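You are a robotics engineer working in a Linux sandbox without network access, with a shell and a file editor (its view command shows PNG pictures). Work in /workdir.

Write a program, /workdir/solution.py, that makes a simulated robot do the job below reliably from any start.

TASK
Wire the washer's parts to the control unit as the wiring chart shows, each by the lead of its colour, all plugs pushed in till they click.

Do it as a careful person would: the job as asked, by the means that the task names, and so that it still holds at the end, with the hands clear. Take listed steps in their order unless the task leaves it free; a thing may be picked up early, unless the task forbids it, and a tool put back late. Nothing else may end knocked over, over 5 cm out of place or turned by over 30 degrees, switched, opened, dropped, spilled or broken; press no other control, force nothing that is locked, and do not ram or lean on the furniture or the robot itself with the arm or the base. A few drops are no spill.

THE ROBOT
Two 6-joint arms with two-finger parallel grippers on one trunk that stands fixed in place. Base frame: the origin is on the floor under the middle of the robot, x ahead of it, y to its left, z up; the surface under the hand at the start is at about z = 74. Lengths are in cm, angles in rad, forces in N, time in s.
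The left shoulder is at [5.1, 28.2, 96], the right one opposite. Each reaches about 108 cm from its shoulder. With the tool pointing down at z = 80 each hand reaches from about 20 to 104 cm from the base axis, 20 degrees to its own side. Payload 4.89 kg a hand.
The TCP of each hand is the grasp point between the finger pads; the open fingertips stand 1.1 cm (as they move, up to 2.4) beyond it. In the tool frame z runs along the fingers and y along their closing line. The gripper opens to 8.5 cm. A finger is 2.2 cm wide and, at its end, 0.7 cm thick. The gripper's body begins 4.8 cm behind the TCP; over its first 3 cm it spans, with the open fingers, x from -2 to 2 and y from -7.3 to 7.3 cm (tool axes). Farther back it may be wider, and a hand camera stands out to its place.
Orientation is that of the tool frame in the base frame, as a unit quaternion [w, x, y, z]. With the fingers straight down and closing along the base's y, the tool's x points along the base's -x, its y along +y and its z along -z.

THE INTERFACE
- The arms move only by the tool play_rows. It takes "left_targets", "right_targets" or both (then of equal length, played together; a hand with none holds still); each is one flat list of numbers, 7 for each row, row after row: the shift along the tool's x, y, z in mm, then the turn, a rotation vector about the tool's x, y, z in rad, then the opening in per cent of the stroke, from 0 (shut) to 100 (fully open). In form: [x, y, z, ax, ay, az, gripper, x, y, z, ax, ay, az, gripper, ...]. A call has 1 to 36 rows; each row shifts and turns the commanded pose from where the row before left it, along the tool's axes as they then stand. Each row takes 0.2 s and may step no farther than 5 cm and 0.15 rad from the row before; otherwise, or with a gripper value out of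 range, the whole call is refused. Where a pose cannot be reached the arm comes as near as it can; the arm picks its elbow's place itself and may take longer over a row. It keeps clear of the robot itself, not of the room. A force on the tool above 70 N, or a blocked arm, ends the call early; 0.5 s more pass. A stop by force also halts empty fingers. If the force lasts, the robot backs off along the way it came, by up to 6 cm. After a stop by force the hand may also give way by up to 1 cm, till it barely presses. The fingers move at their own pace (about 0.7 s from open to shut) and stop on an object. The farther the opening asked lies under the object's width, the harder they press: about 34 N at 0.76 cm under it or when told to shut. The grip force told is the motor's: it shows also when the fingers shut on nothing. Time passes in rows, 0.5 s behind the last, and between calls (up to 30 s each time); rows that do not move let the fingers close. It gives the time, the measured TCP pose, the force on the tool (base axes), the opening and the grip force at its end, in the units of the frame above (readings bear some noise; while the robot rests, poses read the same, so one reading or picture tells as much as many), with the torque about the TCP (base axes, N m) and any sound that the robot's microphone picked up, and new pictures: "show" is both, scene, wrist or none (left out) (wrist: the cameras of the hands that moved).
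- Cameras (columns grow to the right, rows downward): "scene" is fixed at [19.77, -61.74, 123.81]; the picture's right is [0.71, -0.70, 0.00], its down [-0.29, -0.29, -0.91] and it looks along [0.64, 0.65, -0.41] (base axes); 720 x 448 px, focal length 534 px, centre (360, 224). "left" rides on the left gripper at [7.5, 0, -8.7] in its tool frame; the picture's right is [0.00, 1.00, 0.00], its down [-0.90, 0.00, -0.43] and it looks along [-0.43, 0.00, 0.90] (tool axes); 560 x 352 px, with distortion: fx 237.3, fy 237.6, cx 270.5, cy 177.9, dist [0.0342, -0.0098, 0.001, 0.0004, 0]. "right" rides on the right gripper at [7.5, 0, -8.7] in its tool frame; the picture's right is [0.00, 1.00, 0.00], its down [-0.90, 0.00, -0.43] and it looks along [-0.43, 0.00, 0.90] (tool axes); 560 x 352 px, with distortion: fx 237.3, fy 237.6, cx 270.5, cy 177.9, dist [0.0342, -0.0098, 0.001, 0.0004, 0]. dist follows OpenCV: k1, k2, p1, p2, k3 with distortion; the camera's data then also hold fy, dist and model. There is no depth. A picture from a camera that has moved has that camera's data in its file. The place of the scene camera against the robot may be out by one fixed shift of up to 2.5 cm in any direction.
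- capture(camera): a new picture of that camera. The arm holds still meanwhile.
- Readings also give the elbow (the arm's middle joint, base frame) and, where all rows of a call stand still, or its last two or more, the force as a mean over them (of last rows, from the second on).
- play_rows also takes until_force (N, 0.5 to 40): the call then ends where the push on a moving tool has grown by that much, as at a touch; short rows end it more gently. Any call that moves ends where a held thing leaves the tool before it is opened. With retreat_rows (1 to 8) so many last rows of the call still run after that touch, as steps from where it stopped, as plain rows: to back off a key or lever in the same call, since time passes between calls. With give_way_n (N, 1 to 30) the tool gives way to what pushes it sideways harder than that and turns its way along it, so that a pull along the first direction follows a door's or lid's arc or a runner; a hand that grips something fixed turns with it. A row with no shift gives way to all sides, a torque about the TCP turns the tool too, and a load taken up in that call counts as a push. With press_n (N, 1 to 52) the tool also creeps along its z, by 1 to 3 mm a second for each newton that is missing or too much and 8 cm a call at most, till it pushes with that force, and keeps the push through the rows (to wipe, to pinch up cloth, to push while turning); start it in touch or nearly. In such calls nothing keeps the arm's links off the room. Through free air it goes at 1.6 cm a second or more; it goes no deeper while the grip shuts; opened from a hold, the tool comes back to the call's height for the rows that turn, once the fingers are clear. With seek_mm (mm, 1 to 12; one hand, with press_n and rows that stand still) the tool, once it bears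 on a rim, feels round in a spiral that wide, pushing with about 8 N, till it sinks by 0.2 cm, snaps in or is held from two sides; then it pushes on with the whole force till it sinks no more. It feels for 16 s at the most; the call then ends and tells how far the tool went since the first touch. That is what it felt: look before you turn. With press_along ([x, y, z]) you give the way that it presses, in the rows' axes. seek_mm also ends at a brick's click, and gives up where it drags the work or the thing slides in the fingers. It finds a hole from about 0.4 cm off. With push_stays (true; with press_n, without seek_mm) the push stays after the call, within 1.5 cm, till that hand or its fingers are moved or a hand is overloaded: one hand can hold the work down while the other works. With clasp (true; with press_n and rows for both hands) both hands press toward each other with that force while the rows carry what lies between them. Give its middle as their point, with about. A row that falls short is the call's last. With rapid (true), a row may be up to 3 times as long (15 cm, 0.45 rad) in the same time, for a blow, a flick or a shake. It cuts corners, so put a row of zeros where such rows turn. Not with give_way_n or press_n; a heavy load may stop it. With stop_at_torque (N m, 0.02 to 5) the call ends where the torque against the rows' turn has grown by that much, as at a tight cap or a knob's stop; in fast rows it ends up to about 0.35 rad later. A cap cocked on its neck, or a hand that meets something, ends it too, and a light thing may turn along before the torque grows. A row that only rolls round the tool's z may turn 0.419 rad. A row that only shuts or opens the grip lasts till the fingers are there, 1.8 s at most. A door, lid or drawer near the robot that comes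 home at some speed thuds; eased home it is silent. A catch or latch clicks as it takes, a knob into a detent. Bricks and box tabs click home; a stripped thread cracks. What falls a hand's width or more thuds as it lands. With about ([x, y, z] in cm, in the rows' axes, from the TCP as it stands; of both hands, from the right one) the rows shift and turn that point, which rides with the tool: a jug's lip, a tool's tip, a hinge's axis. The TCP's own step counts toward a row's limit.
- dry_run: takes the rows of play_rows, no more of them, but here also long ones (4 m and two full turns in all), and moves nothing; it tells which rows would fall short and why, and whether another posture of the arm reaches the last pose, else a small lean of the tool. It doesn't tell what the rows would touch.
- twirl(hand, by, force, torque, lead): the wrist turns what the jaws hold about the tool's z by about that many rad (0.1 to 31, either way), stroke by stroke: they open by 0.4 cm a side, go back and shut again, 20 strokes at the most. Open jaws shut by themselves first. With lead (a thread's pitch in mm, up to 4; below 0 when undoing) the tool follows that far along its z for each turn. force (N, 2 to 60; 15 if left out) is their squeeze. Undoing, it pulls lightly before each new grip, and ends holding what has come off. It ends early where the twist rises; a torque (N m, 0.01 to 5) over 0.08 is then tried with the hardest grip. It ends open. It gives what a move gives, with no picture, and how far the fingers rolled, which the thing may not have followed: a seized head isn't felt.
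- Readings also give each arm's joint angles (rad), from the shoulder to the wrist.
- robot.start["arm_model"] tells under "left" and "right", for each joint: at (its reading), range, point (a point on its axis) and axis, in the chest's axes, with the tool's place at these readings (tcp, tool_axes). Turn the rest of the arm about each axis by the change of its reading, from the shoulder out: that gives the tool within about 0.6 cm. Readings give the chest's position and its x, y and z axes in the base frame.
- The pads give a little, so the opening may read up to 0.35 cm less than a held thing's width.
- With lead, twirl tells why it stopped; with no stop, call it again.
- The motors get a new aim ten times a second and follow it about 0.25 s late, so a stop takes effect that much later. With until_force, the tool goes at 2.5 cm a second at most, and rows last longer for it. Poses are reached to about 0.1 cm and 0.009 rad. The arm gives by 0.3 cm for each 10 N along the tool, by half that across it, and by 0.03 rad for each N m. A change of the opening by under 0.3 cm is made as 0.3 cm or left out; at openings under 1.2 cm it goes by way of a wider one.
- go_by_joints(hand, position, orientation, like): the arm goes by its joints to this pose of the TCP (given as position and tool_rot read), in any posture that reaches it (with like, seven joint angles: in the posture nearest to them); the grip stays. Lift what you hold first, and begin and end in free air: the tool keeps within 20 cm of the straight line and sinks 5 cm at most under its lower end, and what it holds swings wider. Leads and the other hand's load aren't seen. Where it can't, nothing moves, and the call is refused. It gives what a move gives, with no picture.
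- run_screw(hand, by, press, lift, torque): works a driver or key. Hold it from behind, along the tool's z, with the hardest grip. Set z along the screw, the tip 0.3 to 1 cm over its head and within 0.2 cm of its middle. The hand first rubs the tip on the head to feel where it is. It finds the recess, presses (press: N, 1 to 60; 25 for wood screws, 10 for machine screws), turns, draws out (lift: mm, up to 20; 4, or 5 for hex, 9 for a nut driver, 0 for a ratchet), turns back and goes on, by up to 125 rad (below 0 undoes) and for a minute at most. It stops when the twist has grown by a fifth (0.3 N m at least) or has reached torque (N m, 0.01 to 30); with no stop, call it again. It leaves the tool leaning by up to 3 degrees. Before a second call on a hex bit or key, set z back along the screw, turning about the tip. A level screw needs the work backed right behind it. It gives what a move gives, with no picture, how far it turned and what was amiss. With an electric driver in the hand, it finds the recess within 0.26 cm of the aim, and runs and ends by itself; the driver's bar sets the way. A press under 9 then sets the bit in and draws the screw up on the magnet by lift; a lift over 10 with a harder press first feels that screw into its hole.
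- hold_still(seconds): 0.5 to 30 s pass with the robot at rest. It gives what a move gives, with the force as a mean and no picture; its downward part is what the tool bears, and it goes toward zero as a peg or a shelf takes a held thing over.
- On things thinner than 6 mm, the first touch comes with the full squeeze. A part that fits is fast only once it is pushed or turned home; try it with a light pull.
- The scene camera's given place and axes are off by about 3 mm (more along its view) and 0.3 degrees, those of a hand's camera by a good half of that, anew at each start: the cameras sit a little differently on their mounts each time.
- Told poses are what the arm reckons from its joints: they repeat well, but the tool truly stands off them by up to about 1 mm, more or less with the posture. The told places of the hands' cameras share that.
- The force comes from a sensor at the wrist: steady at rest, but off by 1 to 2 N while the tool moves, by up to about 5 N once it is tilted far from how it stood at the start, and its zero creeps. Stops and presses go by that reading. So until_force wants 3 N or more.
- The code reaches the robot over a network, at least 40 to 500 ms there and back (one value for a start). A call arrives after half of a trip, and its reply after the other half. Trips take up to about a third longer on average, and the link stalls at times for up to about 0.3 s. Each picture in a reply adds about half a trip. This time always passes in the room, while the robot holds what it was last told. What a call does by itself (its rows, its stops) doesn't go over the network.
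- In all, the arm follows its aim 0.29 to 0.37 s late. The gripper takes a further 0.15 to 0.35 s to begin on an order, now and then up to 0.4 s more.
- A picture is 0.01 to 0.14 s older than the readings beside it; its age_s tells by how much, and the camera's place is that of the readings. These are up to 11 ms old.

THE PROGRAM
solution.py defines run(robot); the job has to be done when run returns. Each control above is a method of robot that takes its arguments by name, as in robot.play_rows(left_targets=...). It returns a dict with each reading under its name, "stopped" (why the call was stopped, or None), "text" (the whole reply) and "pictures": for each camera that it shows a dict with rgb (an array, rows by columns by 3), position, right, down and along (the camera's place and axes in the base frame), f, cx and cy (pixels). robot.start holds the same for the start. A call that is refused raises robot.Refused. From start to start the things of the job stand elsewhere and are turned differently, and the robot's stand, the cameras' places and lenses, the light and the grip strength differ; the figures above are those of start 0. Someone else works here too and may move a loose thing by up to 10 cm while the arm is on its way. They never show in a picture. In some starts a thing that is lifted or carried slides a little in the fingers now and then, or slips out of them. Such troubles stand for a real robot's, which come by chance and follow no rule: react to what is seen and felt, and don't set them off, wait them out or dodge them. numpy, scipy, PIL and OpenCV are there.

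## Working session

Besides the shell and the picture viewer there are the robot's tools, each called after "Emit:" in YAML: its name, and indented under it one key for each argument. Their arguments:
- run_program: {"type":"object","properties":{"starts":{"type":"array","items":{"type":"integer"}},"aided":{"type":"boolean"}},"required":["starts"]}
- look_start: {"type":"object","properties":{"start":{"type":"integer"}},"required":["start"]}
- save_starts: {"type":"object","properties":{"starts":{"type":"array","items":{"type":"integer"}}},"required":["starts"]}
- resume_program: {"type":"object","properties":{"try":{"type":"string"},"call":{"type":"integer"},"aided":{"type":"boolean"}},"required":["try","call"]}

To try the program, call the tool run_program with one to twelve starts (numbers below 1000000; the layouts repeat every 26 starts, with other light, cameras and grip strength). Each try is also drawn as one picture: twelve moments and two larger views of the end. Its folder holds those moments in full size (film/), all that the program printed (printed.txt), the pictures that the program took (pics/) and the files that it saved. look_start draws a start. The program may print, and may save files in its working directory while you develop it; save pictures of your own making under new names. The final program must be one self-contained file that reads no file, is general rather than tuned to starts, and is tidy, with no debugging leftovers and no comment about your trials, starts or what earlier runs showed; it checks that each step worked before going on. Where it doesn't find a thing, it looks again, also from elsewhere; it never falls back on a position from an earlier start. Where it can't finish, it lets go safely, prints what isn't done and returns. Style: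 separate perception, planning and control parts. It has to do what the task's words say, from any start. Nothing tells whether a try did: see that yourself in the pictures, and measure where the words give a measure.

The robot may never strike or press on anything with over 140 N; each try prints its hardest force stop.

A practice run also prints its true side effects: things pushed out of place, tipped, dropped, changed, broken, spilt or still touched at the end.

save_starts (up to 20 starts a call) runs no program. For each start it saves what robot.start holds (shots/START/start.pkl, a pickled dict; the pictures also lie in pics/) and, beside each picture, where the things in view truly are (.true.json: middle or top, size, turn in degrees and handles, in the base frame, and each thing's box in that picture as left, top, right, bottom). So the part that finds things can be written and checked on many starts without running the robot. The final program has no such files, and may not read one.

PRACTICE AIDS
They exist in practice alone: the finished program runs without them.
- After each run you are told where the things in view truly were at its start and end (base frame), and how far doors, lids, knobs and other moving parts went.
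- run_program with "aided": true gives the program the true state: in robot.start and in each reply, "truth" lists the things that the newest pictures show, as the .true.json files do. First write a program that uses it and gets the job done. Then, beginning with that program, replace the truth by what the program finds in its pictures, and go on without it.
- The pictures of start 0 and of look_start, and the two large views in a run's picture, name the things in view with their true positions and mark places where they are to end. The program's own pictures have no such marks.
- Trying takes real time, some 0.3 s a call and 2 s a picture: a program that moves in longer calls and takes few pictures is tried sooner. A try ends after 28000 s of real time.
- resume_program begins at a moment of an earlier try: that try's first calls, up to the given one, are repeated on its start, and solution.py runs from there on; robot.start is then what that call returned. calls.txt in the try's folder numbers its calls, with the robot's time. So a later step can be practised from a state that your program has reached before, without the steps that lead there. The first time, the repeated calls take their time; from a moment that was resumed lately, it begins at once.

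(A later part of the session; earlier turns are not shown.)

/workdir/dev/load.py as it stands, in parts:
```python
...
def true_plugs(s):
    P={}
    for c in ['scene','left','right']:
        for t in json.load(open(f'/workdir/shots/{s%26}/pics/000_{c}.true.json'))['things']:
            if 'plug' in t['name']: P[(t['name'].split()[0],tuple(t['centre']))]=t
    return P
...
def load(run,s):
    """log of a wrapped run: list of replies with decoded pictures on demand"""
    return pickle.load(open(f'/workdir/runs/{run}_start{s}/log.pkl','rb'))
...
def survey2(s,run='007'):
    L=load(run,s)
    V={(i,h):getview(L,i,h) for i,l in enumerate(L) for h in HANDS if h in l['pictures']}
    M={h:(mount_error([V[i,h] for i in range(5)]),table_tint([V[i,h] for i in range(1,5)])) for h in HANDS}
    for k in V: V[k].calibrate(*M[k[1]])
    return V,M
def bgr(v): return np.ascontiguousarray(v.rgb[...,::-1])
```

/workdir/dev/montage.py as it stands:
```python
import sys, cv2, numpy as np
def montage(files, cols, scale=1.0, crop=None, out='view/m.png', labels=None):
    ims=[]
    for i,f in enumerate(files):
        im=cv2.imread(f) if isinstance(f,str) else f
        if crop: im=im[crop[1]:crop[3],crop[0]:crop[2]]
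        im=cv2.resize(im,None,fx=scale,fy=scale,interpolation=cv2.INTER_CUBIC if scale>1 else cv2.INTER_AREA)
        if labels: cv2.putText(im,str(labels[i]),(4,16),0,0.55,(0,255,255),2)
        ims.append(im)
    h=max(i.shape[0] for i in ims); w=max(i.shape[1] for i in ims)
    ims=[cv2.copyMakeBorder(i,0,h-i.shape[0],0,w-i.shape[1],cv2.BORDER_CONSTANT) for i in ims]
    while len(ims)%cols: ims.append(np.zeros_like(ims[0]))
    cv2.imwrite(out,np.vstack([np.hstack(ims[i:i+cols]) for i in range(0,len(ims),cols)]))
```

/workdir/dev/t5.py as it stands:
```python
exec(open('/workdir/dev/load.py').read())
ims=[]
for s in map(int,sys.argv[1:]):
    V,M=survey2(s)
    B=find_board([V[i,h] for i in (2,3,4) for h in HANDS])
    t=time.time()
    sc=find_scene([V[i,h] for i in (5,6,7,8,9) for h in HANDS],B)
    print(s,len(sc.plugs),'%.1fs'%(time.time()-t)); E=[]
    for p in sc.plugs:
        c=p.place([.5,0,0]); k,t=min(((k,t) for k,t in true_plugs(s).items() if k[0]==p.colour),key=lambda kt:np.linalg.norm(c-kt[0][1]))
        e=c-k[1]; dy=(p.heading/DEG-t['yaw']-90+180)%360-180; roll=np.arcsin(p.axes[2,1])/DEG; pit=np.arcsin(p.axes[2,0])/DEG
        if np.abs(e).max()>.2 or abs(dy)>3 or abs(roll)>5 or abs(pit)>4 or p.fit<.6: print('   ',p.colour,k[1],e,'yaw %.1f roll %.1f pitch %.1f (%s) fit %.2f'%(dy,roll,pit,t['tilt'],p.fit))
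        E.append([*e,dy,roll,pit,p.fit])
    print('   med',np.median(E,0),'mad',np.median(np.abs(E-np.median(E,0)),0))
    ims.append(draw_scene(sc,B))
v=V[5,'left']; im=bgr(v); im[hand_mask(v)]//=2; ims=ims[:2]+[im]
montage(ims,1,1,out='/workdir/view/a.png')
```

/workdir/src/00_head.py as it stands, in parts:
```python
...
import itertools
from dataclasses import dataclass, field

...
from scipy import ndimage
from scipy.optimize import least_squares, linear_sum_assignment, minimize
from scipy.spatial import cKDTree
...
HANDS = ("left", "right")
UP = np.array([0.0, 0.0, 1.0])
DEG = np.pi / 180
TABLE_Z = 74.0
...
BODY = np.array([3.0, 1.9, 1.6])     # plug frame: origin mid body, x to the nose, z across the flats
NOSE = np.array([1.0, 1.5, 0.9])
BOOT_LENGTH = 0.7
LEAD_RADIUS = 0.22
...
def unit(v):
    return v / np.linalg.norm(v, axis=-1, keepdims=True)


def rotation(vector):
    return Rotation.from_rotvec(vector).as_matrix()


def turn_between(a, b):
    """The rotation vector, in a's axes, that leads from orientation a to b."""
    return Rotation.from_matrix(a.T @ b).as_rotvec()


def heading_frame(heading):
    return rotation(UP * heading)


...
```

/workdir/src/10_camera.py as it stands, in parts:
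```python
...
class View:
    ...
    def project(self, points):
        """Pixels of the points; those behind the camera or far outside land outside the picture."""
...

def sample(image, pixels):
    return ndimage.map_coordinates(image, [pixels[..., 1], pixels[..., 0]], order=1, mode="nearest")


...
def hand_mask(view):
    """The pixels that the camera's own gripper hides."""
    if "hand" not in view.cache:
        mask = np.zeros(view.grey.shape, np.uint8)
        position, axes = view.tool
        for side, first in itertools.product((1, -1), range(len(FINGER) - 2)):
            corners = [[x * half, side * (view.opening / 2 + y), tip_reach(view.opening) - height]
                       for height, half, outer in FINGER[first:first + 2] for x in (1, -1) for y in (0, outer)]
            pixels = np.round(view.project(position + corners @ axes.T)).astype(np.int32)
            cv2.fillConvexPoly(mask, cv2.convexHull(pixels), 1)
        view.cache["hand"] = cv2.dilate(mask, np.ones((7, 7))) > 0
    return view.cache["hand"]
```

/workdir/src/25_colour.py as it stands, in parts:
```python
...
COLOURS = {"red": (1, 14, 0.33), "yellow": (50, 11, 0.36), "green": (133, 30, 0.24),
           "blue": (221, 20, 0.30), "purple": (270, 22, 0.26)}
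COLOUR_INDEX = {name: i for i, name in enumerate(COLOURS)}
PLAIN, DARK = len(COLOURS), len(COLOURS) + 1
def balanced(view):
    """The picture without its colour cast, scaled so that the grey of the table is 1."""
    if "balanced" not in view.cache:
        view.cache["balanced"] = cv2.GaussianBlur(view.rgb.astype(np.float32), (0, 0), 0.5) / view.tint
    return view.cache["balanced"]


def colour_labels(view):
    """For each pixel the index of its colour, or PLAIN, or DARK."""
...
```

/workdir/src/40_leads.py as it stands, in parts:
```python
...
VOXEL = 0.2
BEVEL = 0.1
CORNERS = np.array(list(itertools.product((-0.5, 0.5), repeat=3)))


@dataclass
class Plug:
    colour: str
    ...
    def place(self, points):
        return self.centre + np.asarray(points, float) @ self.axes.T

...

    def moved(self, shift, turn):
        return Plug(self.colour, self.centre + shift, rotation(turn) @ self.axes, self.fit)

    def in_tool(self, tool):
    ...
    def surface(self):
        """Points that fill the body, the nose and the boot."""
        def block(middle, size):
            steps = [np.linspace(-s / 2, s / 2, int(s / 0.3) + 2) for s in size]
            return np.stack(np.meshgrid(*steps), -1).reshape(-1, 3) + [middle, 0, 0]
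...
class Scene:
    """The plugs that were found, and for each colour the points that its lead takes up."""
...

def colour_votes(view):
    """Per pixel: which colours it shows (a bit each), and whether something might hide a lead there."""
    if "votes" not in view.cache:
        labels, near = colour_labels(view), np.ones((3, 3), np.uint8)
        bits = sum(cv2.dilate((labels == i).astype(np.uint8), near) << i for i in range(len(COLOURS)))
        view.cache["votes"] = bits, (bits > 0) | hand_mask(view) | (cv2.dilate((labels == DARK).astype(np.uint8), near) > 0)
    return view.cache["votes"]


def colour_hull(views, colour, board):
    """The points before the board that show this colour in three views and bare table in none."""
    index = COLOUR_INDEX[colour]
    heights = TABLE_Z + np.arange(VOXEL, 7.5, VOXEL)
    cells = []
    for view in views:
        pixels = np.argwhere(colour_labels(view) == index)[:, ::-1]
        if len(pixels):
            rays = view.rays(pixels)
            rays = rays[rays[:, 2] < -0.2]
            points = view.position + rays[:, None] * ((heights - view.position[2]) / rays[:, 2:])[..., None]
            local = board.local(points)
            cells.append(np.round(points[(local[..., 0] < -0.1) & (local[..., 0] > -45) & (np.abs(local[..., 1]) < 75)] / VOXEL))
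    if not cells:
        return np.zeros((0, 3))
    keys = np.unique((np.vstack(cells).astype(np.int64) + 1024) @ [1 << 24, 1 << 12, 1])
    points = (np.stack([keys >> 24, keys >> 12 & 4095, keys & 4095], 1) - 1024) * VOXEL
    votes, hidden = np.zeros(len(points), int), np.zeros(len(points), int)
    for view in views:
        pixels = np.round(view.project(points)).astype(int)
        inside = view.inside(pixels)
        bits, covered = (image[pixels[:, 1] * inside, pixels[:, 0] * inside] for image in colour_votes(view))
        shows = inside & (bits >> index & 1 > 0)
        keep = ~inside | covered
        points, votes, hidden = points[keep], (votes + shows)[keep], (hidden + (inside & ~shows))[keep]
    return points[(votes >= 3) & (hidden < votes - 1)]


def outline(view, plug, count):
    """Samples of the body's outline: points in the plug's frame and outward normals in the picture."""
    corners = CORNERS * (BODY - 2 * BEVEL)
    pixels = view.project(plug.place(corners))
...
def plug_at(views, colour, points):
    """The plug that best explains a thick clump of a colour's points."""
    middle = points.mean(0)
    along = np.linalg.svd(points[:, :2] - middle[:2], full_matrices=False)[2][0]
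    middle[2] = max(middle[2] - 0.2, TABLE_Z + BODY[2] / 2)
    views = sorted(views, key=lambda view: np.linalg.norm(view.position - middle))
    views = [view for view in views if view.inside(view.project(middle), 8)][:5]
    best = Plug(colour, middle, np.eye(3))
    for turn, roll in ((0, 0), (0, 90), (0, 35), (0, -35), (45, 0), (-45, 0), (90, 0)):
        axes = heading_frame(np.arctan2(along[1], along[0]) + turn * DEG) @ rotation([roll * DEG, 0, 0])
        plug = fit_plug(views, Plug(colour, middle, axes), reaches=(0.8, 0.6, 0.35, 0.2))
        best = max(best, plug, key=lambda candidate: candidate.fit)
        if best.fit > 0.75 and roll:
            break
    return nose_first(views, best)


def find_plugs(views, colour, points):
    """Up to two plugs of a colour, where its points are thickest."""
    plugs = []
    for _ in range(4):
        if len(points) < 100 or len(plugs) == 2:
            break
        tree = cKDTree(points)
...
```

View /workdir/view/a.png

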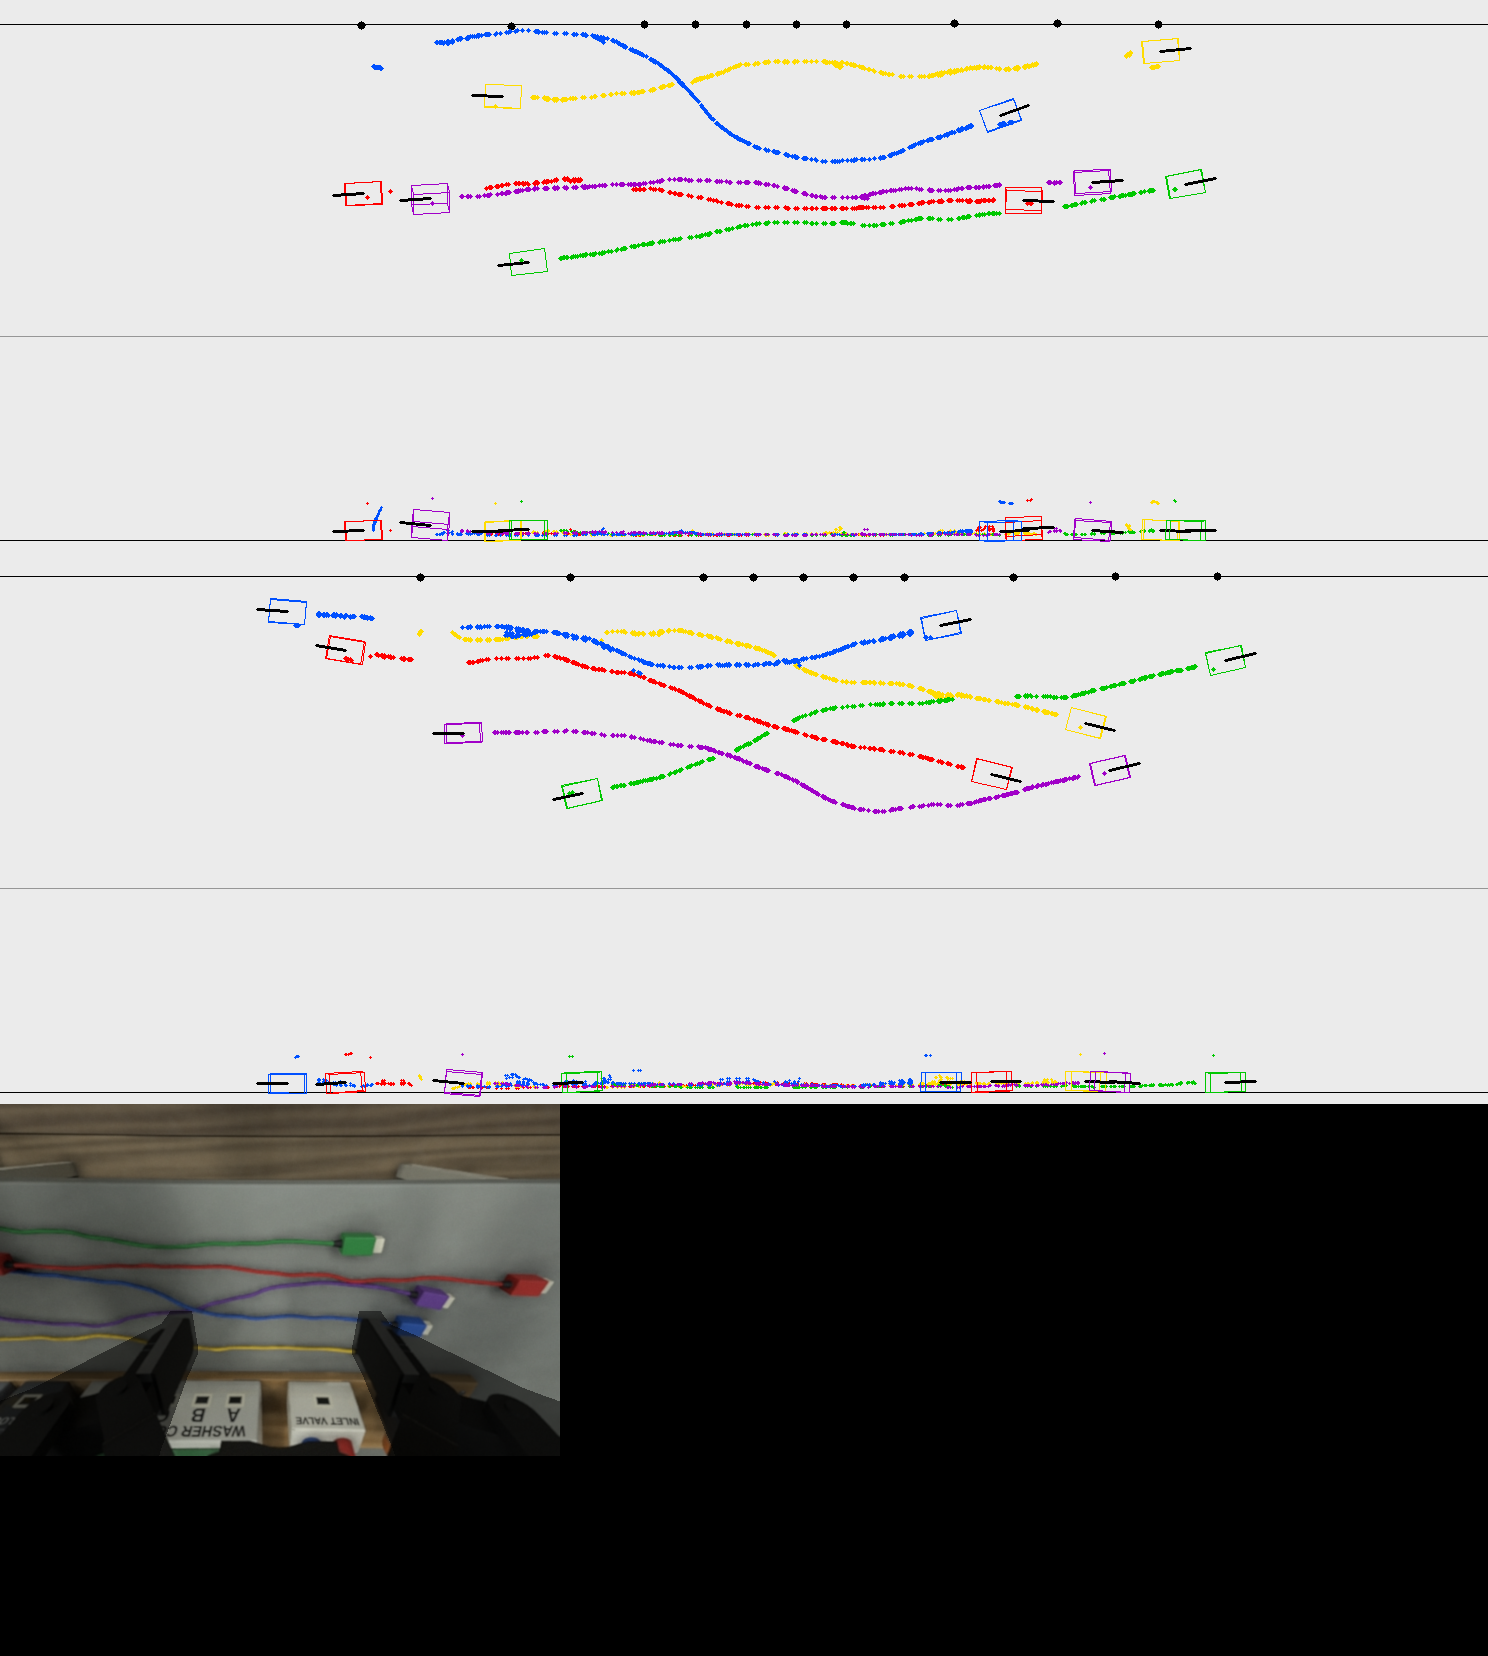

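```bash
cd /workdir && python3 - <<'E'
s=open('src/40_leads.py').read()
a=s.index('def colour_votes'); 
s=s[:a]+'''def colour_votes(view):
    """Per pixel: which colours it shows (a bit each), and whether something might hide a lead there."""
    if "votes" not in view.cache:
        labels, near = colour_labels(view), np.ones((3, 3), np.uint8)
        bits = sum(cv2.dilate((labels == i).astype(np.uint8), near) << i for i in range(len(COLOURS)))
        view.cache["votes"] = bits, (bits > 0) | (cv2.dilate((labels == DARK).astype(np.uint8), near) > 0)
    return view.cache["votes"]


def colour_hull(views, colour, board):
    """The points before the board that show this colour in three views and bare table in none."""
    index = COLOUR_INDEX[colour]
    heights = TABLE_Z + np.arange(VOXEL, 9, VOXEL)
    cells = [np.zeros((0, 3))]
    for view in views:
        pixels = np.argwhere(colour_labels(view) == index)[::2, ::-1]
        if len(pixels):
            rays = view.rays(pixels)
            rays = rays[rays[:, 2] < -0.2]
            points = view.position + rays[:, None] * ((heights - view.position[2]) / rays[:, 2:])[..., None]
            local = board.local(points)
            cells.append(np.round(points[(local[..., 0] < -0.1) & (local[..., 0] > -45) & (np.abs(local[..., 1]) < 75)] / VOXEL))
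    keys = np.unique((np.vstack(cells).astype(np.int64) + 1024) @ [1 << 24, 1 << 12, 1])
    points = (np.stack([keys >> 24, keys >> 12 & 4095, keys & 4095], 1) - 1024) * VOXEL
    votes, hidden = np.zeros(len(points), int), np.zeros(len(points), int)
    for view in views:
        pixels = np.round(view.project(points)).astype(int)
        inside = view.inside(pixels)
        bits, covered, hand = (image[pixels[:, 1] * inside, pixels[:, 0] * inside]
                               for image in (*colour_votes(view), hand_mask(view)))
        shows = inside & (bits >> index & 1 > 0)
        misses = inside & ~hand & ~shows
        keep = ~misses | covered
        points, votes, hidden = points[keep], (votes + shows)[keep], (hidden + misses)[keep]
    return points[(votes >= 3) & (hidden < votes - 1)]


def outline(view, plug, count):
    """Samples of the body's outline: points in the plug's frame and outward normals in the picture."""
    corners = CORNERS * (BODY - 2 * BEVEL)
    pixels = view.project(plug.place(corners))
    order = cv2.convexHull(pixels.astype(np.float32), returnPoints=False)[:, 0]
    share = np.linspace(0.12, 0.88, count)[:, None]
    points, normals = [np.zeros((0, 3))], [np.zeros((0, 2))]
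    for a, b in zip(order, np.roll(order, -1)):
        way = pixels[b] - pixels[a]
        if np.linalg.norm(way) > 2.5:
            normal = unit(way)[::-1] * [1, -1]
            points.append(corners[a] + share * (corners[b] - corners[a]))
            normals.append(np.tile(normal * np.sign(normal @ (pixels[a] - pixels.mean(0))), (count, 1)))
    return np.vstack(points), np.vstack(normals)


def colour_edges(view, colour, pixels, normals, reach):
    """How far along each normal the colour ends (pixels); nan where it doesn't end within reach."""
    step, side = 0.5, 5
    offsets = np.arange(-reach - side * step, reach + (side + 1) * step, step)
    lines = pixels[:, None] + offsets[:, None] * normals[:, None]
    shows = sample(colour_labels(view), lines, order=0) == COLOUR_INDEX[colour]
    ends = shows[:, side:-side - 1] & ~shows[:, side + 1:-side] & shows[:, side - 3:-side - 4] & ~shows[:, 2 * side:-1]
    nearest = np.argmin(np.where(ends, np.abs(offsets[side:-side - 1]), np.inf), axis=1)
    window = lines[np.arange(len(pixels))[:, None], nearest[:, None] + np.arange(2 * side + 1)]
    profile = np.stack([sample(balanced(view)[..., k], window) for k in range(3)], -1)
    change = profile[:, 0] - profile[:, -1]
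    share = np.einsum("nsk,nk->ns", profile - profile[:, -1:], change) / ((change ** 2).sum(1)[:, None] + 1e-6)
    found = offsets[nearest] + (np.clip(share, 0, 1).sum(1) - 0.5) * step
    return np.where(ends.any(1) & view.inside(pixels, reach), found, np.nan)


def edge_equations(view, plug, reach):
    """For each outline sample: its miss (pixels), how a step of the plug changes that, and its normal."""
    points, normals = outline(view, plug, 6)
    scale = view.focal[0] / ((plug.centre - view.position) @ view.axes[2])
    pixels = view.project(plug.place(points))
    misses = colour_edges(view, plug.colour, pixels + BEVEL * scale * normals, normals, max(2.0, reach * scale))
    steps = [view.project(plug.stepped(1e-3 * e).place(points)) - pixels for e in np.eye(6)]
    return misses, np.einsum("snk,nk->ns", steps, normals) / 1e-3, normals


def fit_plug(views, plug, reaches=(0.7, 0.35, 0.2), slack=LOOSE, prior=None, drift=0.8):
    """Move the plug's body till its outline lies on the colour's edges in all views.

    reaches: how far edges are sought in each round (cm); slack: how far it may well be from the
    prior pose, in shift and turn along its own axes; drift: how far each picture may be out (pixels).
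    """
    prior = prior or plug
    views = [view for view in views if view.inside(view.project(plug.centre), 4)]
    if not views:
        return replace(plug, fit=0.0)
    tie = (EDGE_NOISE / np.r_[slack, np.full(2 * len(views), drift)]) ** 2
    for reach in reaches:
        misses, slopes, normals = zip(*(edge_equations(view, plug, reach) for view in views))
        misses, slopes = np.concatenate(misses), np.hstack([np.vstack(slopes), block_diag(*normals)])
        count, found = len(misses), ~np.isnan(misses)
        if found.sum() < 8:
            return replace(plug, fit=0.0)
        misses, slopes = misses[found], slopes[found]
        back = np.r_[plug.local(prior.centre), turn_between(plug.axes, prior.axes), np.zeros(2 * len(views))]
        step = np.zeros(len(tie))
        for _ in range(8):
            weight = 1 / (1 + ((misses - slopes @ step) / (3 * reach)) ** 2)
            step = np.linalg.solve(slopes.T * weight @ slopes + np.diag(tie), slopes.T * weight @ misses + tie * back)
        plug = plug.stepped(step[:6])
        plug.fit = np.exp(-((misses - slopes @ step) / 0.6) ** 2 / 2).sum() / count
    return plug


def nose_first(views, plug):
    """The plug turned so that x leads to its white nose, and z points upward rather than down."""
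    ends = plug.place([[sign * x, y, 0] for sign in (1, -1) for x in (1.85, 2.1, 2.35) for y in (-0.1, 0.1)])
    lead = 0.0
    for view in views:
        pixels = view.project(ends)
        if view.inside(pixels).all():
            white = sample(balanced(view), pixels, order=0).min(-1).reshape(2, -1).mean(1)
            lead += white[0] - white[1]
    axes = plug.axes * ([1, 1, 1] if lead >= 0 else [-1, -1, 1])
    return replace(plug, axes=axes * ([1, 1, 1] if axes[2, 2] >= 0 else [1, -1, -1]))


def clear_views(views, point):
    """The views that show the point and what is close round it, the nearest first."""
    def shows(view):
        pixels = view.project(point + 2 * CORNERS)
        return view.inside(pixels, 6).all() and not sample(hand_mask(view), pixels, order=0).any()
    return sorted(filter(shows, views), key=lambda view: np.linalg.norm(view.position - point))


def plug_at(views, colour, points):
    """The plug that best explains a thick clump of a colour's points."""
    middle = points.mean(0)
    along = np.linalg.svd(points[:, :2] - middle[:2], full_matrices=False)[2][0]
    middle[2] = max(middle[2] - 0.2, TABLE_Z + BODY[2] / 2)
    views = clear_views(views, middle)[:6]

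    def tried(centre, axes, reaches):
        plug = fit_plug(views, Plug(colour, centre, axes), reaches)
        sunk = TABLE_Z - plug.place(CORNERS * BODY)[:, 2].min()
        return plug.fit - max(sunk - 0.15, 0) * 0.5 - 0.03 * abs(plug.axes[2, 1]), plug

    best = (0.0, Plug(colour, middle, np.eye(3)))
    for turn in (0, 45, -45, 90):
        if best[0] < 0.6:
            axes = heading_frame(np.arctan2(along[1], along[0]) + turn * DEG)
            best = max(best, tried(middle, axes, (0.8, 0.6, 0.35, 0.2)), key=lambda entry: entry[0])
    first = best[1]
    for roll in (90, 40, -40):
        best = max(best, tried(first.centre, first.axes @ rotation([roll * DEG, 0, 0]), (0.4, 0.3, 0.2)),
                   key=lambda entry: entry[0])
    return nose_first(views, best[1])


def find_plugs(views, colour, points):
    """Up to two plugs of a colour, where its points are thickest."""
    plugs = []
    for _ in range(4):
        if len(points) < 100 or len(plugs) == 2:
            break
        tree = cKDTree(points)
        seeds = points[::5]
        crowd = tree.query_ball_point(seeds, 1.0, return_length=True)
        if crowd.max() * VOXEL ** 3 < 1.6:
            break
        middle = seeds[np.argmax(crowd)]
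        thick = seeds[(crowd > 0.6 * crowd.max()) & (np.linalg.norm(seeds - middle, axis=1) < 2.6)]
        plug = plug_at(views, colour, thick) if len(thick) > 3 else None
        if plug and plug.fit > 0.35 and all(np.linalg.norm(plug.centre - p.centre) > 1.5 for p in plugs):
            plugs.append(plug)
            middle = plug.centre
        points = points[np.linalg.norm(points - middle, axis=1) > 2.4]
    return plugs


def lead_core(points, plugs):
    """The middle line of a lead: the points outside its plugs, each drawn in to its neighbours' mean."""
    for plug in plugs:
        beside = plug.local(points + np.outer(np.clip(plug.centre[2] - points[:, 2], -3.0, 1.5), UP))
        points = points[(np.abs(beside[:, 0] - 0.3) > 2.3) | (np.linalg.norm(beside[:, 1:], axis=1) > 1.7)]
    if len(points) == 0:
        return points
    tree = cKDTree(points)
    seeds = points[np.unique(np.round(points / 0.4), axis=0, return_index=True)[1]]
    for _ in range(3):
        near = tree.query_ball_point(seeds, 0.7)
        seeds = np.array([points[i].mean(0) for i in near if len(i) > 4]).reshape(-1, 3)
    seeds[:, 2] = np.maximum(seeds[:, 2], TABLE_Z + LEAD_RADIUS)
    return seeds


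def find_scene(views, board):
    scene = Scene([])
    for colour in COLOURS:
        points = colour_hull(views, colour, board)
        plugs = find_plugs(views, colour, points)
        scene.plugs += plugs
        scene.leads[colour] = lead_core(points, plugs)
    return scene
'''
s=s.replace('''    def moved(self, shift, turn):
        return Plug(self.colour, self.centre + shift, rotation(turn) @ self.axes, self.fit)
''','''    def stepped(self, step):
        """The plug shifted and turned along its own axes."""
        return replace(self, centre=self.place(step[:3]), axes=self.axes @ rotation(step[3:]))
''')
s=s.replace('BEVEL = 0.1\n','BEVEL = 0.1\nEDGE_NOISE = 0.6\nLOOSE = (1.5, 1.5, 1.5, 0.5, 0.25, 0.6)\n')
open('src/40_leads.py','w').write(s)
s=open('src/00_head.py').read()
s=s.replace('import dataclass, field','import dataclass, field, replace').replace('from scipy.optimize import least_squares, linear_sum_assignment, minimize','from scipy.linalg import block_diag\nfrom scipy.optimize import minimize')
open('src/00_head.py','w').write(s)
s=open('src/10_camera.py').read()
s=s.replace('''def sample(image, pixels):
    return ndimage.map_coordinates(image, [pixels[..., 1], pixels[..., 0]], order=1, mode="nearest")
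''','''def sample(image, pixels, order=1):
    """The image's values at the pixels: blended, or with order 0 the nearest."""
    if order == 0:
        cols, rows = (np.clip(np.round(pixels[..., k]).astype(int), 0, image.shape[1 - k] - 1) for k in (0, 1))
        return image[rows, cols]
    return ndimage.map_coordinates(image, [pixels[..., 1], pixels[..., 0]], order=1, mode="nearest")
''')
s=s.replace("side * (view.opening / 2 + y), tip_reach","side * min(view.opening / 2 + y, 6.5), tip_reach")
open('src/10_camera.py','w').write(s)
s=open('src/40_leads.py').read()
s=s.replace('''        pixels = np.round(view.project(points)).astype(int)
        inside = view.inside(pixels)
        bits, covered, hand = (image[pixels[:, 1] * inside, pixels[:, 0] * inside]
                               for image in (*colour_votes(view), hand_mask(view)))
''','''        pixels = view.project(points)
        inside = view.inside(pixels)
        bits, covered, hand = (sample(image, pixels, order=0) for image in (*colour_votes(view), hand_mask(view)))
''')
open('src/40_leads.py','w').write(s)
E
sed -i 's/or p.fit<.6/or p.fit<.55/' dev/t5.py; python3 dev/t5.py 12 17 13 14 15 16 18 19
```

```text
12 10 1.6s
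    red (71.3, -23.8, 75.0) [ 0.01 -0.01 -0.17] yaw -0.3 roll -10.4 pitch 0.3 (92) fit 0.71
    purple (71.5, 26.7, 75.3) [-0.08 -0.07 -0.12] yaw 3.1 roll 66.2 pitch 4.7 (94) fit 0.63
   med [-0.06 -0.06 -0.13 -0.27 -0.15  0.72  0.71] mad [0.03 0.02 0.03 0.66 2.1  0.77 0.07]
17 10 1.5s
    purple (73.0, 24.0, 74.8) [-0.01 -0.18 -0.26] yaw -0.2 roll 2.0 pitch 1.2 (90) fit 0.59
   med [-0.07 -0.07 -0.08 -0.17 -0.96  0.47  0.79] mad [0.03 0.07 0.03 0.52 1.28 0.93 0.07]
13 10 1.5s
    blue (85.0, -25.9, 74.8) [-0.01 -0.01 -0.21] yaw 1.2 roll 2.5 pitch -1.4 (90) fit 0.77
    purple (74.3, 23.4, 74.8) [ 0.09  0.02 -0.25] yaw -0.5 roll 1.4 pitch 0.4 (90) fit 0.67
    purple (72.5, -32.7, 74.8) [-0.01 -0.07 -0.2 ] yaw -0.5 roll -0.8 pitch 2.1 (90) fit 0.61
   med [ 0.02  0.04 -0.09 -0.17  0.35  0.78  0.78] mad [0.04 0.02 0.07 0.42 0.76 1.23 0.06]
14 10 1.4s
    yellow (83.0, -27.1, 74.8) [-2.74  0.42  4.29] yaw -55.0 roll 31.7 pitch 52.9 (90) fit 0.91
    blue (84.6, -21.2, 74.8) [ 0.06 -0.08 -0.28] yaw 0.1 roll 1.4 pitch -1.5 (90) fit 0.83
    blue (82.1, 35.0, 74.8) [ 0.2  -0.11 -0.14] yaw -1.1 roll -2.5 pitch -4.2 (90) fit 0.94
   med [-0.01 -0.02 -0.07  0.23  0.1   0.96  0.78] mad [0.07 0.03 0.07 0.29 0.5  1.03 0.04]
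15 10 1.5s
    red (70.7, 33.3, 74.8) [-0.08 -0.08 -0.26] yaw -0.1 roll 0.5 pitch 0.3 (90) fit 0.71
   med [-0.04 -0.08 -0.09 -0.05 -0.25  0.32  0.75] mad [0.03 0.02 0.05 0.32 1.   0.65 0.03]
16 10 1.3s
    yellow (84.3, -29.0, 74.8) [-0.26 -0.03  0.09] yaw 1.6 roll 0.6 pitch -2.5 (90) fit 0.79
    blue (74.1, -22.4, 74.8) [-0.05  0.09 -0.23] yaw -0.6 roll 0.3 pitch -2.0 (90) fit 0.68
    purple (83.9, 12.9, 74.8) [ 0.04 -0.11 -0.26] yaw 2.1 roll -1.8 pitch -1.1 (89) fit 0.79
   med [-0.05 -0.01 -0.11 -0.29  0.29  0.34  0.76] mad [0.06 0.06 0.04 0.37 0.66 1.43 0.04]
18 10 1.4s
    blue (76.5, -23.1, 74.8) [ 0.01  0.15 -0.21] yaw 0.6 roll -1.5 pitch -2.0 (90) fit 0.69
    purple (83.9, -43.3, 74.8) [ 0.07 -0.03 -0.25] yaw -0.5 roll 2.5 pitch 1.7 (90) fit 0.84
    purple (85.0, 13.0, 74.8) [ 0.12  0.06 -0.31] yaw 2.6 roll -3.8 pitch 2.2 (90) fit 0.80
   med [ 0.03  0.12 -0.12  0.28 -0.49  0.13  0.76] mad [0.04 0.03 0.03 0.27 0.85 1.82 0.06]
19 10 1.3s
    yellow (79.6, -29.7, 74.8) [ 0.02 -0.13 -0.29] yaw -0.7 roll 1.4 pitch 1.7 (90) fit 0.98
    green (66.4, 21.8, 74.8) [-0.01 -0.05 -0.23] yaw -0.9 roll -0.1 pitch -0.5 (90) fit 0.72
    purple (74.4, -24.2, 74.8) [-0.08 -0.03 -0.28] yaw 1.3 roll -82.3 pitch -6.5 (90) fit 0.63
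    purple (72.7, 30.8, 74.8) [ 0.08  0.06 -0.21] yaw -0.8 roll 1.5 pitch 1.8 (90) fit 0.64
   med [-0.02 -0.05 -0.14 -0.18  0.43  0.28  0.76] mad [0.04 0.02 0.06 0.56 0.65 1.55 0.06]
```

```bash
cd /workdir && cat >> dev/load.py <<'E'
def truth_plug(t):
    ax=heading_frame((t['yaw']+90)*DEG); c=np.array(t['centre'],float)-0.5*ax[:,0]
    return Plug(t['name'].split()[0],c,ax)
def crop(v,plugs,centre=None,r=26,k=5,marks=True,reach=0.3):
    c=np.round(v.project(plugs[0].centre if centre is None else centre)).astype(int); o=c-r
    im=cv2.getRectSubPix(bgr(v),(2*r+1,2*r+1),tuple(map(float,c)))
    im=cv2.resize(im,None,fx=k,fy=k,interpolation=cv2.INTER_CUBIC)
    im=np.clip(im*(150/v.tint.mean()),0,255).astype(np.uint8)
    f=lambda p:tuple(np.round((p-o+.5)*k).astype(int))
    for p,col in zip(plugs,[(255,255,0),(0,255,255),(255,0,255)]):
        for mid,size in ((0,BODY),(2.0,NOSE)):
            H=cv2.convexHull(v.project(p.place(CORNERS*size+[mid,0,0])).astype(np.float32))[:,0]
            for a,b in zip(H,np.roll(H,-1,0)): cv2.line(im,f(a),f(b),col,1,cv2.LINE_AA)
    if marks:
        p=plugs[0]; pts,n=outline(v,p,6); m,_,_=edge_equations(v,p,reach)
        sc=v.focal[0]/((p.centre-v.position)@v.axes[2])
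        for q,nn,mm in zip(v.project(p.place(pts)),n,m):
            if not np.isnan(mm): cv2.circle(im,f(q+nn*(mm+BEVEL*sc)),2,(255,255,255),-1)
    return im
E
cat > dev/t7.py <<'E'
exec(open('/workdir/dev/load.py').read())
ims=[]
for s,col,side in [(19,'purple',-1),(13,'purple',1),(15,'red',1),(16,'blue',-1)]:
    V,M=survey2(s)
    t=[t for k,t in true_plugs(s).items() if k[0]==col and k[1][1]*side>0][0]; p=truth_plug(t)
    vs=clear_views([V[i,h] for i in (5,6,7,8,9) for h in HANDS],p.centre)[:5]
    ims+=[crop(v,[p]) for v in vs]+[np.zeros((9,9,3),np.uint8)]*(5-len(vs))
montage(ims,5,1,out='/workdir/view/a.png')
E
python3 dev/t7.py
```

```text
(no output)
```

View /workdir/view/a.png

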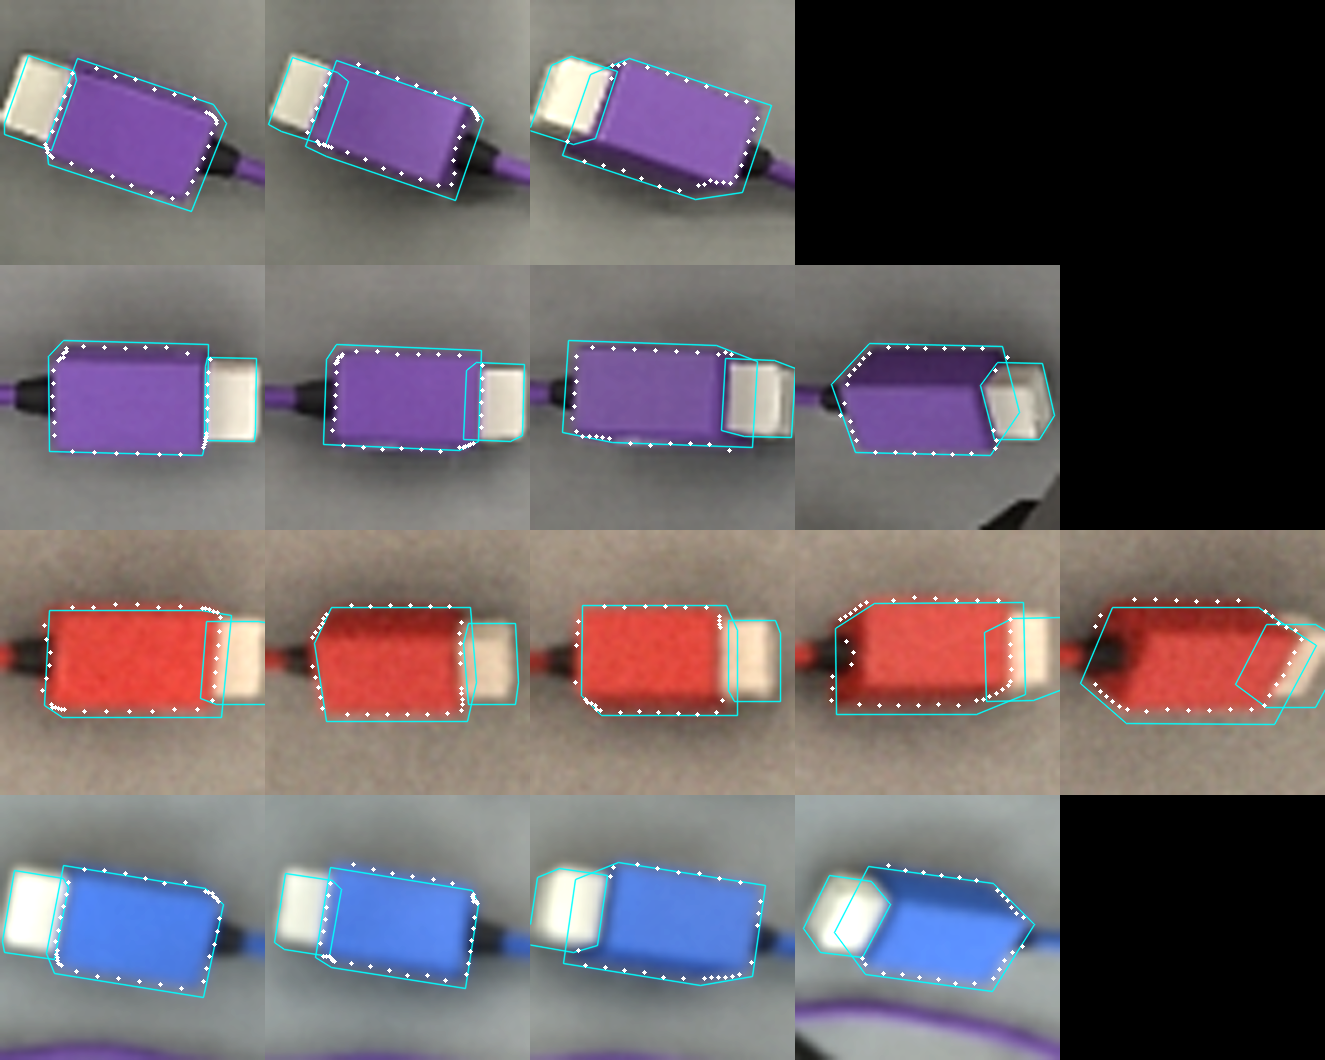

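```bash
cd /workdir && python3 - <<'E'
s=open('src/40_leads.py').read()
a=s.index('def outline('); b=s.index('def colour_edges')
s=s[:a]+'''def outline(view, plug, block, count):
    """Samples of the outline of the body or the nose: points in the plug's frame, outward normals in the picture."""
    corners = block * (1 - BEVEL / np.ptp(block, axis=0) * 2) + block.mean(0) * BEVEL / np.ptp(block, axis=0) * 2
    pixels = view.project(plug.place(corners))
    order = cv2.convexHull(pixels.astype(np.float32), returnPoints=False)[:, 0]
    points, normals = [np.zeros((0, 3))], [np.zeros((0, 2))]
    for a, b in zip(order, np.roll(order, -1)):
        way = pixels[b] - pixels[a]
        if np.linalg.norm(way) > 3:
            normal = unit(way)[::-1] * [1, -1]
            points.append(np.linspace(corners[a], corners[b], count + 2)[1:-1])
            normals.append(np.tile(normal * np.sign(normal @ (pixels[a] - pixels.mean(0))), (count, 1)))
    return np.vstack(points), np.vstack(normals)


def overlaps(view, plug, block, pixels):
    """Which pixels lie on this block of the plug, or right beside it."""
    hull = cv2.convexHull(view.project(plug.place(block)).astype(np.float32))
    return np.array([cv2.pointPolygonTest(hull, tuple(pixel), True) > -1.0 for pixel in pixels.tolist()], bool)


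'''+s[b:]
a=s.index('def edge_equations('); b=s.index('def fit_plug')
s=s[:a]+'''def white_edges(view, pixels, normals, reach):
    """How far along each normal the white of a nose ends (pixels); nan where it doesn't end within reach."""
    offsets = np.arange(-reach - 1, reach + 1.1, 0.25)
    lines = pixels[:, None] + offsets[:, None] * normals[:, None]
    white = np.min([sample(balanced(view)[..., k], lines) for k in range(3)], axis=0)
    drop = white[:, :-8] - white[:, 8:]
    best = np.argmax(drop, axis=1)
    found = (drop.max(1, initial=0) > 0.12) & (best > 0) & (best < drop.shape[1] - 1)
    return np.where(found, offsets[4:-4][best], np.nan)


def edge_equations(view, plug, reach, nose):
    """For each outline sample: its miss (pixels), and how steps of the plug and of the picture change that."""
    scale = view.focal[0] / ((plug.centre - view.position) @ view.axes[2])
    reach = max(2.0, reach * scale)
    cover = NOSE_BLOCK if plug.local(view.position)[0] > 0 else BOOT_BLOCK
    parts = []
    for block, count, hider in [(BODY_BLOCK, 6, cover), (NOSE_BLOCK, 4, BODY_BLOCK)][:1 + nose]:
        points, normals = outline(view, plug, block, count)
        edge = view.project(plug.place(points)) + BEVEL * scale * normals
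        free = ~overlaps(view, plug, hider, edge)
        points, normals, edge = points[free], normals[free], edge[free]
        misses = (colour_edges(view, plug.colour, edge, normals, reach) if block is BODY_BLOCK
                  else white_edges(view, edge, normals, reach))
        parts.append((points, normals, misses))
    points, normals, misses = map(np.concatenate, zip(*parts))
    steps = [view.project(plug.stepped(1e-3 * e).place(points)) - view.project(plug.place(points)) for e in np.eye(6)]
    return misses, np.einsum("snk,nk->ns", steps, normals) / 1e-3, np.c_[normals, np.full(len(normals), 0.5)]


'''+s[b:]
s=s.replace("def fit_plug(views, plug, reaches=(0.7, 0.35, 0.2), slack=LOOSE, prior=None, drift=0.8):","def fit_plug(views, plug, reaches, slack=LOOSE, prior=None, drift=0.8, nose=True):")
s=s.replace("np.full(2 * len(views), drift)","np.full(3 * len(views), drift)").replace("np.zeros(2 * len(views))","np.zeros(3 * len(views))").replace("edge_equations(view, plug, reach) for","edge_equations(view, plug, reach, nose) for")
s=s.replace("CORNERS = np.array(list(itertools.product((-0.5, 0.5), repeat=3)))\n",'''CORNERS = np.array(list(itertools.product((-0.5, 0.5), repeat=3)))
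BODY_BLOCK = CORNERS * BODY
NOSE_BLOCK = CORNERS * NOSE + [(BODY[0] + NOSE[0]) / 2, 0, 0]
BOOT_BLOCK = CORNERS * BOOT - [(BODY[0] + BOOT[0]) / 2, 0, 0]
''')
a=s.index('        def block(middle, size):'); b=s.index('@dataclass\nclass Scene')
s=s[:a]+'''        def fill(block):
            steps = [np.linspace(low, high, int((high - low) / 0.3) + 2) for low, high in zip(block[0], block[-1])]
            return np.stack(np.meshgrid(*steps), -1).reshape(-1, 3)
        return self.place(np.vstack([fill(block) for block in (BODY_BLOCK, NOSE_BLOCK, BOOT_BLOCK)]))


'''+s[b:]
s=s.replace("    corners = block * (1 - BEVEL / np.ptp(block, axis=0) * 2) + block.mean(0) * BEVEL / np.ptp(block, axis=0) * 2\n","    corners = block - 2 * BEVEL * CORNERS\n")
a=s.index('    def tried(centre'); b=s.index('def find_plugs')
s=s[:a]+'''    best = Plug(colour, middle, np.eye(3))
    for turn in (0, 45, -45, 90):
        if best.fit < 0.6:
            guess = Plug(colour, middle, heading_frame(np.arctan2(along[1], along[0]) + turn * DEG))
            best = max(best, fit_plug(views, guess, (0.8, 0.6, 0.35, 0.2), nose=False), key=lambda plug: plug.fit)
    best = nose_first(views, best)

    def likelihood(plug):
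        sunk = TABLE_Z - plug.place(BODY_BLOCK)[:, 2].min()
        return plug.fit - 0.5 * max(sunk - 0.15, 0) - 0.03 * abs(plug.axes[2, 1])

    rolled = [fit_plug(views, best.stepped([0, 0, 0, roll * DEG, 0, 0]), (0.4, 0.3, 0.2)) for roll in (0, 90, 45, -45)]
    return nose_first(views, max(rolled, key=likelihood))


'''+s[b:]
s=s.replace('''    views = clear_views(views, middle)[:6]

''','''    views = clear_views(views, middle)[:6]
''')
s=s.replace("pixels = view.project(point + 2 * CORNERS)\n        return view.inside(pixels, 6).all() and not sample(hand_mask(view), pixels, order=0).any()","pixels = view.project(point + 1.5 * CORNERS)\n        return view.inside(pixels, 6).all() and sample(hand_mask(view), pixels, order=0).mean() < 0.3")
open('src/40_leads.py','w').write(s)
s=open('src/00_head.py').read()
s=s.replace('BOOT_LENGTH = 0.7','BOOT = np.array([0.7, 0.8, 0.8])')
open('src/00_head.py','w').write(s)
s=open('dev/load.py').read()
a=s.index('    if marks:'); s=s[:a]+'    return im\n'
open('dev/load.py','w').write(s)
E
python3 dev/t5.py 12 17 13 14 15 16 18 19
```

```text
12 10 2.1s
    red (71.3, -23.8, 75.0) [-0.02 -0.04  0.02] yaw -0.4 roll -9.9 pitch 3.1 (92) fit 0.85
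    purple (71.5, 26.7, 75.3) [-0.1  -0.1  -0.02] yaw 2.8 roll -27.0 pitch 4.0 (94) fit 0.83
   med [-0.07 -0.05 -0.01  0.08 -0.74  0.87  0.87] mad [0.02 0.03 0.03 0.51 1.92 0.78 0.02]
17 10 2.3s
   med [-0.08 -0.05  0.    0.16 -0.14  0.01  0.89] mad [0.03 0.06 0.04 0.24 0.7  0.5  0.03]
13 10 2.2s
   med [ 0.01  0.04  0.02 -0.14  0.18  0.69  0.9 ] mad [0.05 0.02 0.01 0.13 0.72 0.6  0.03]
14 10 2.1s
    yellow (83.0, -27.1, 74.8) [-2.63  0.7   4.07] yaw -133.2 roll -31.1 pitch 50.1 (90) fit 0.92
   med [-0.03 -0.03  0.    0.12 -0.16  0.38  0.9 ] mad [0.07 0.02 0.04 0.33 0.85 0.53 0.02]
15 10 2.3s
   med [-0.04 -0.08 -0.02  0.16 -0.28  0.17  0.88] mad [0.02 0.02 0.03 0.21 0.41 0.44 0.03]
16 10 2.2s
   med [-0.07 -0.01 -0.01 -0.34 -0.13  0.41  0.88] mad [0.03 0.05 0.01 0.44 0.85 0.42 0.01]
18 10 2.3s
   med [ 0.01  0.1  -0.03  0.03 -0.06  0.27  0.88] mad [0.03 0.02 0.05 0.3  0.51 0.31 0.03]
19 10 2.4s
   med [-0.03 -0.06 -0.04 -0.14  0.58  0.03  0.87] mad [0.03 0.03 0.02 0.26 0.26 0.24 0.02]
```

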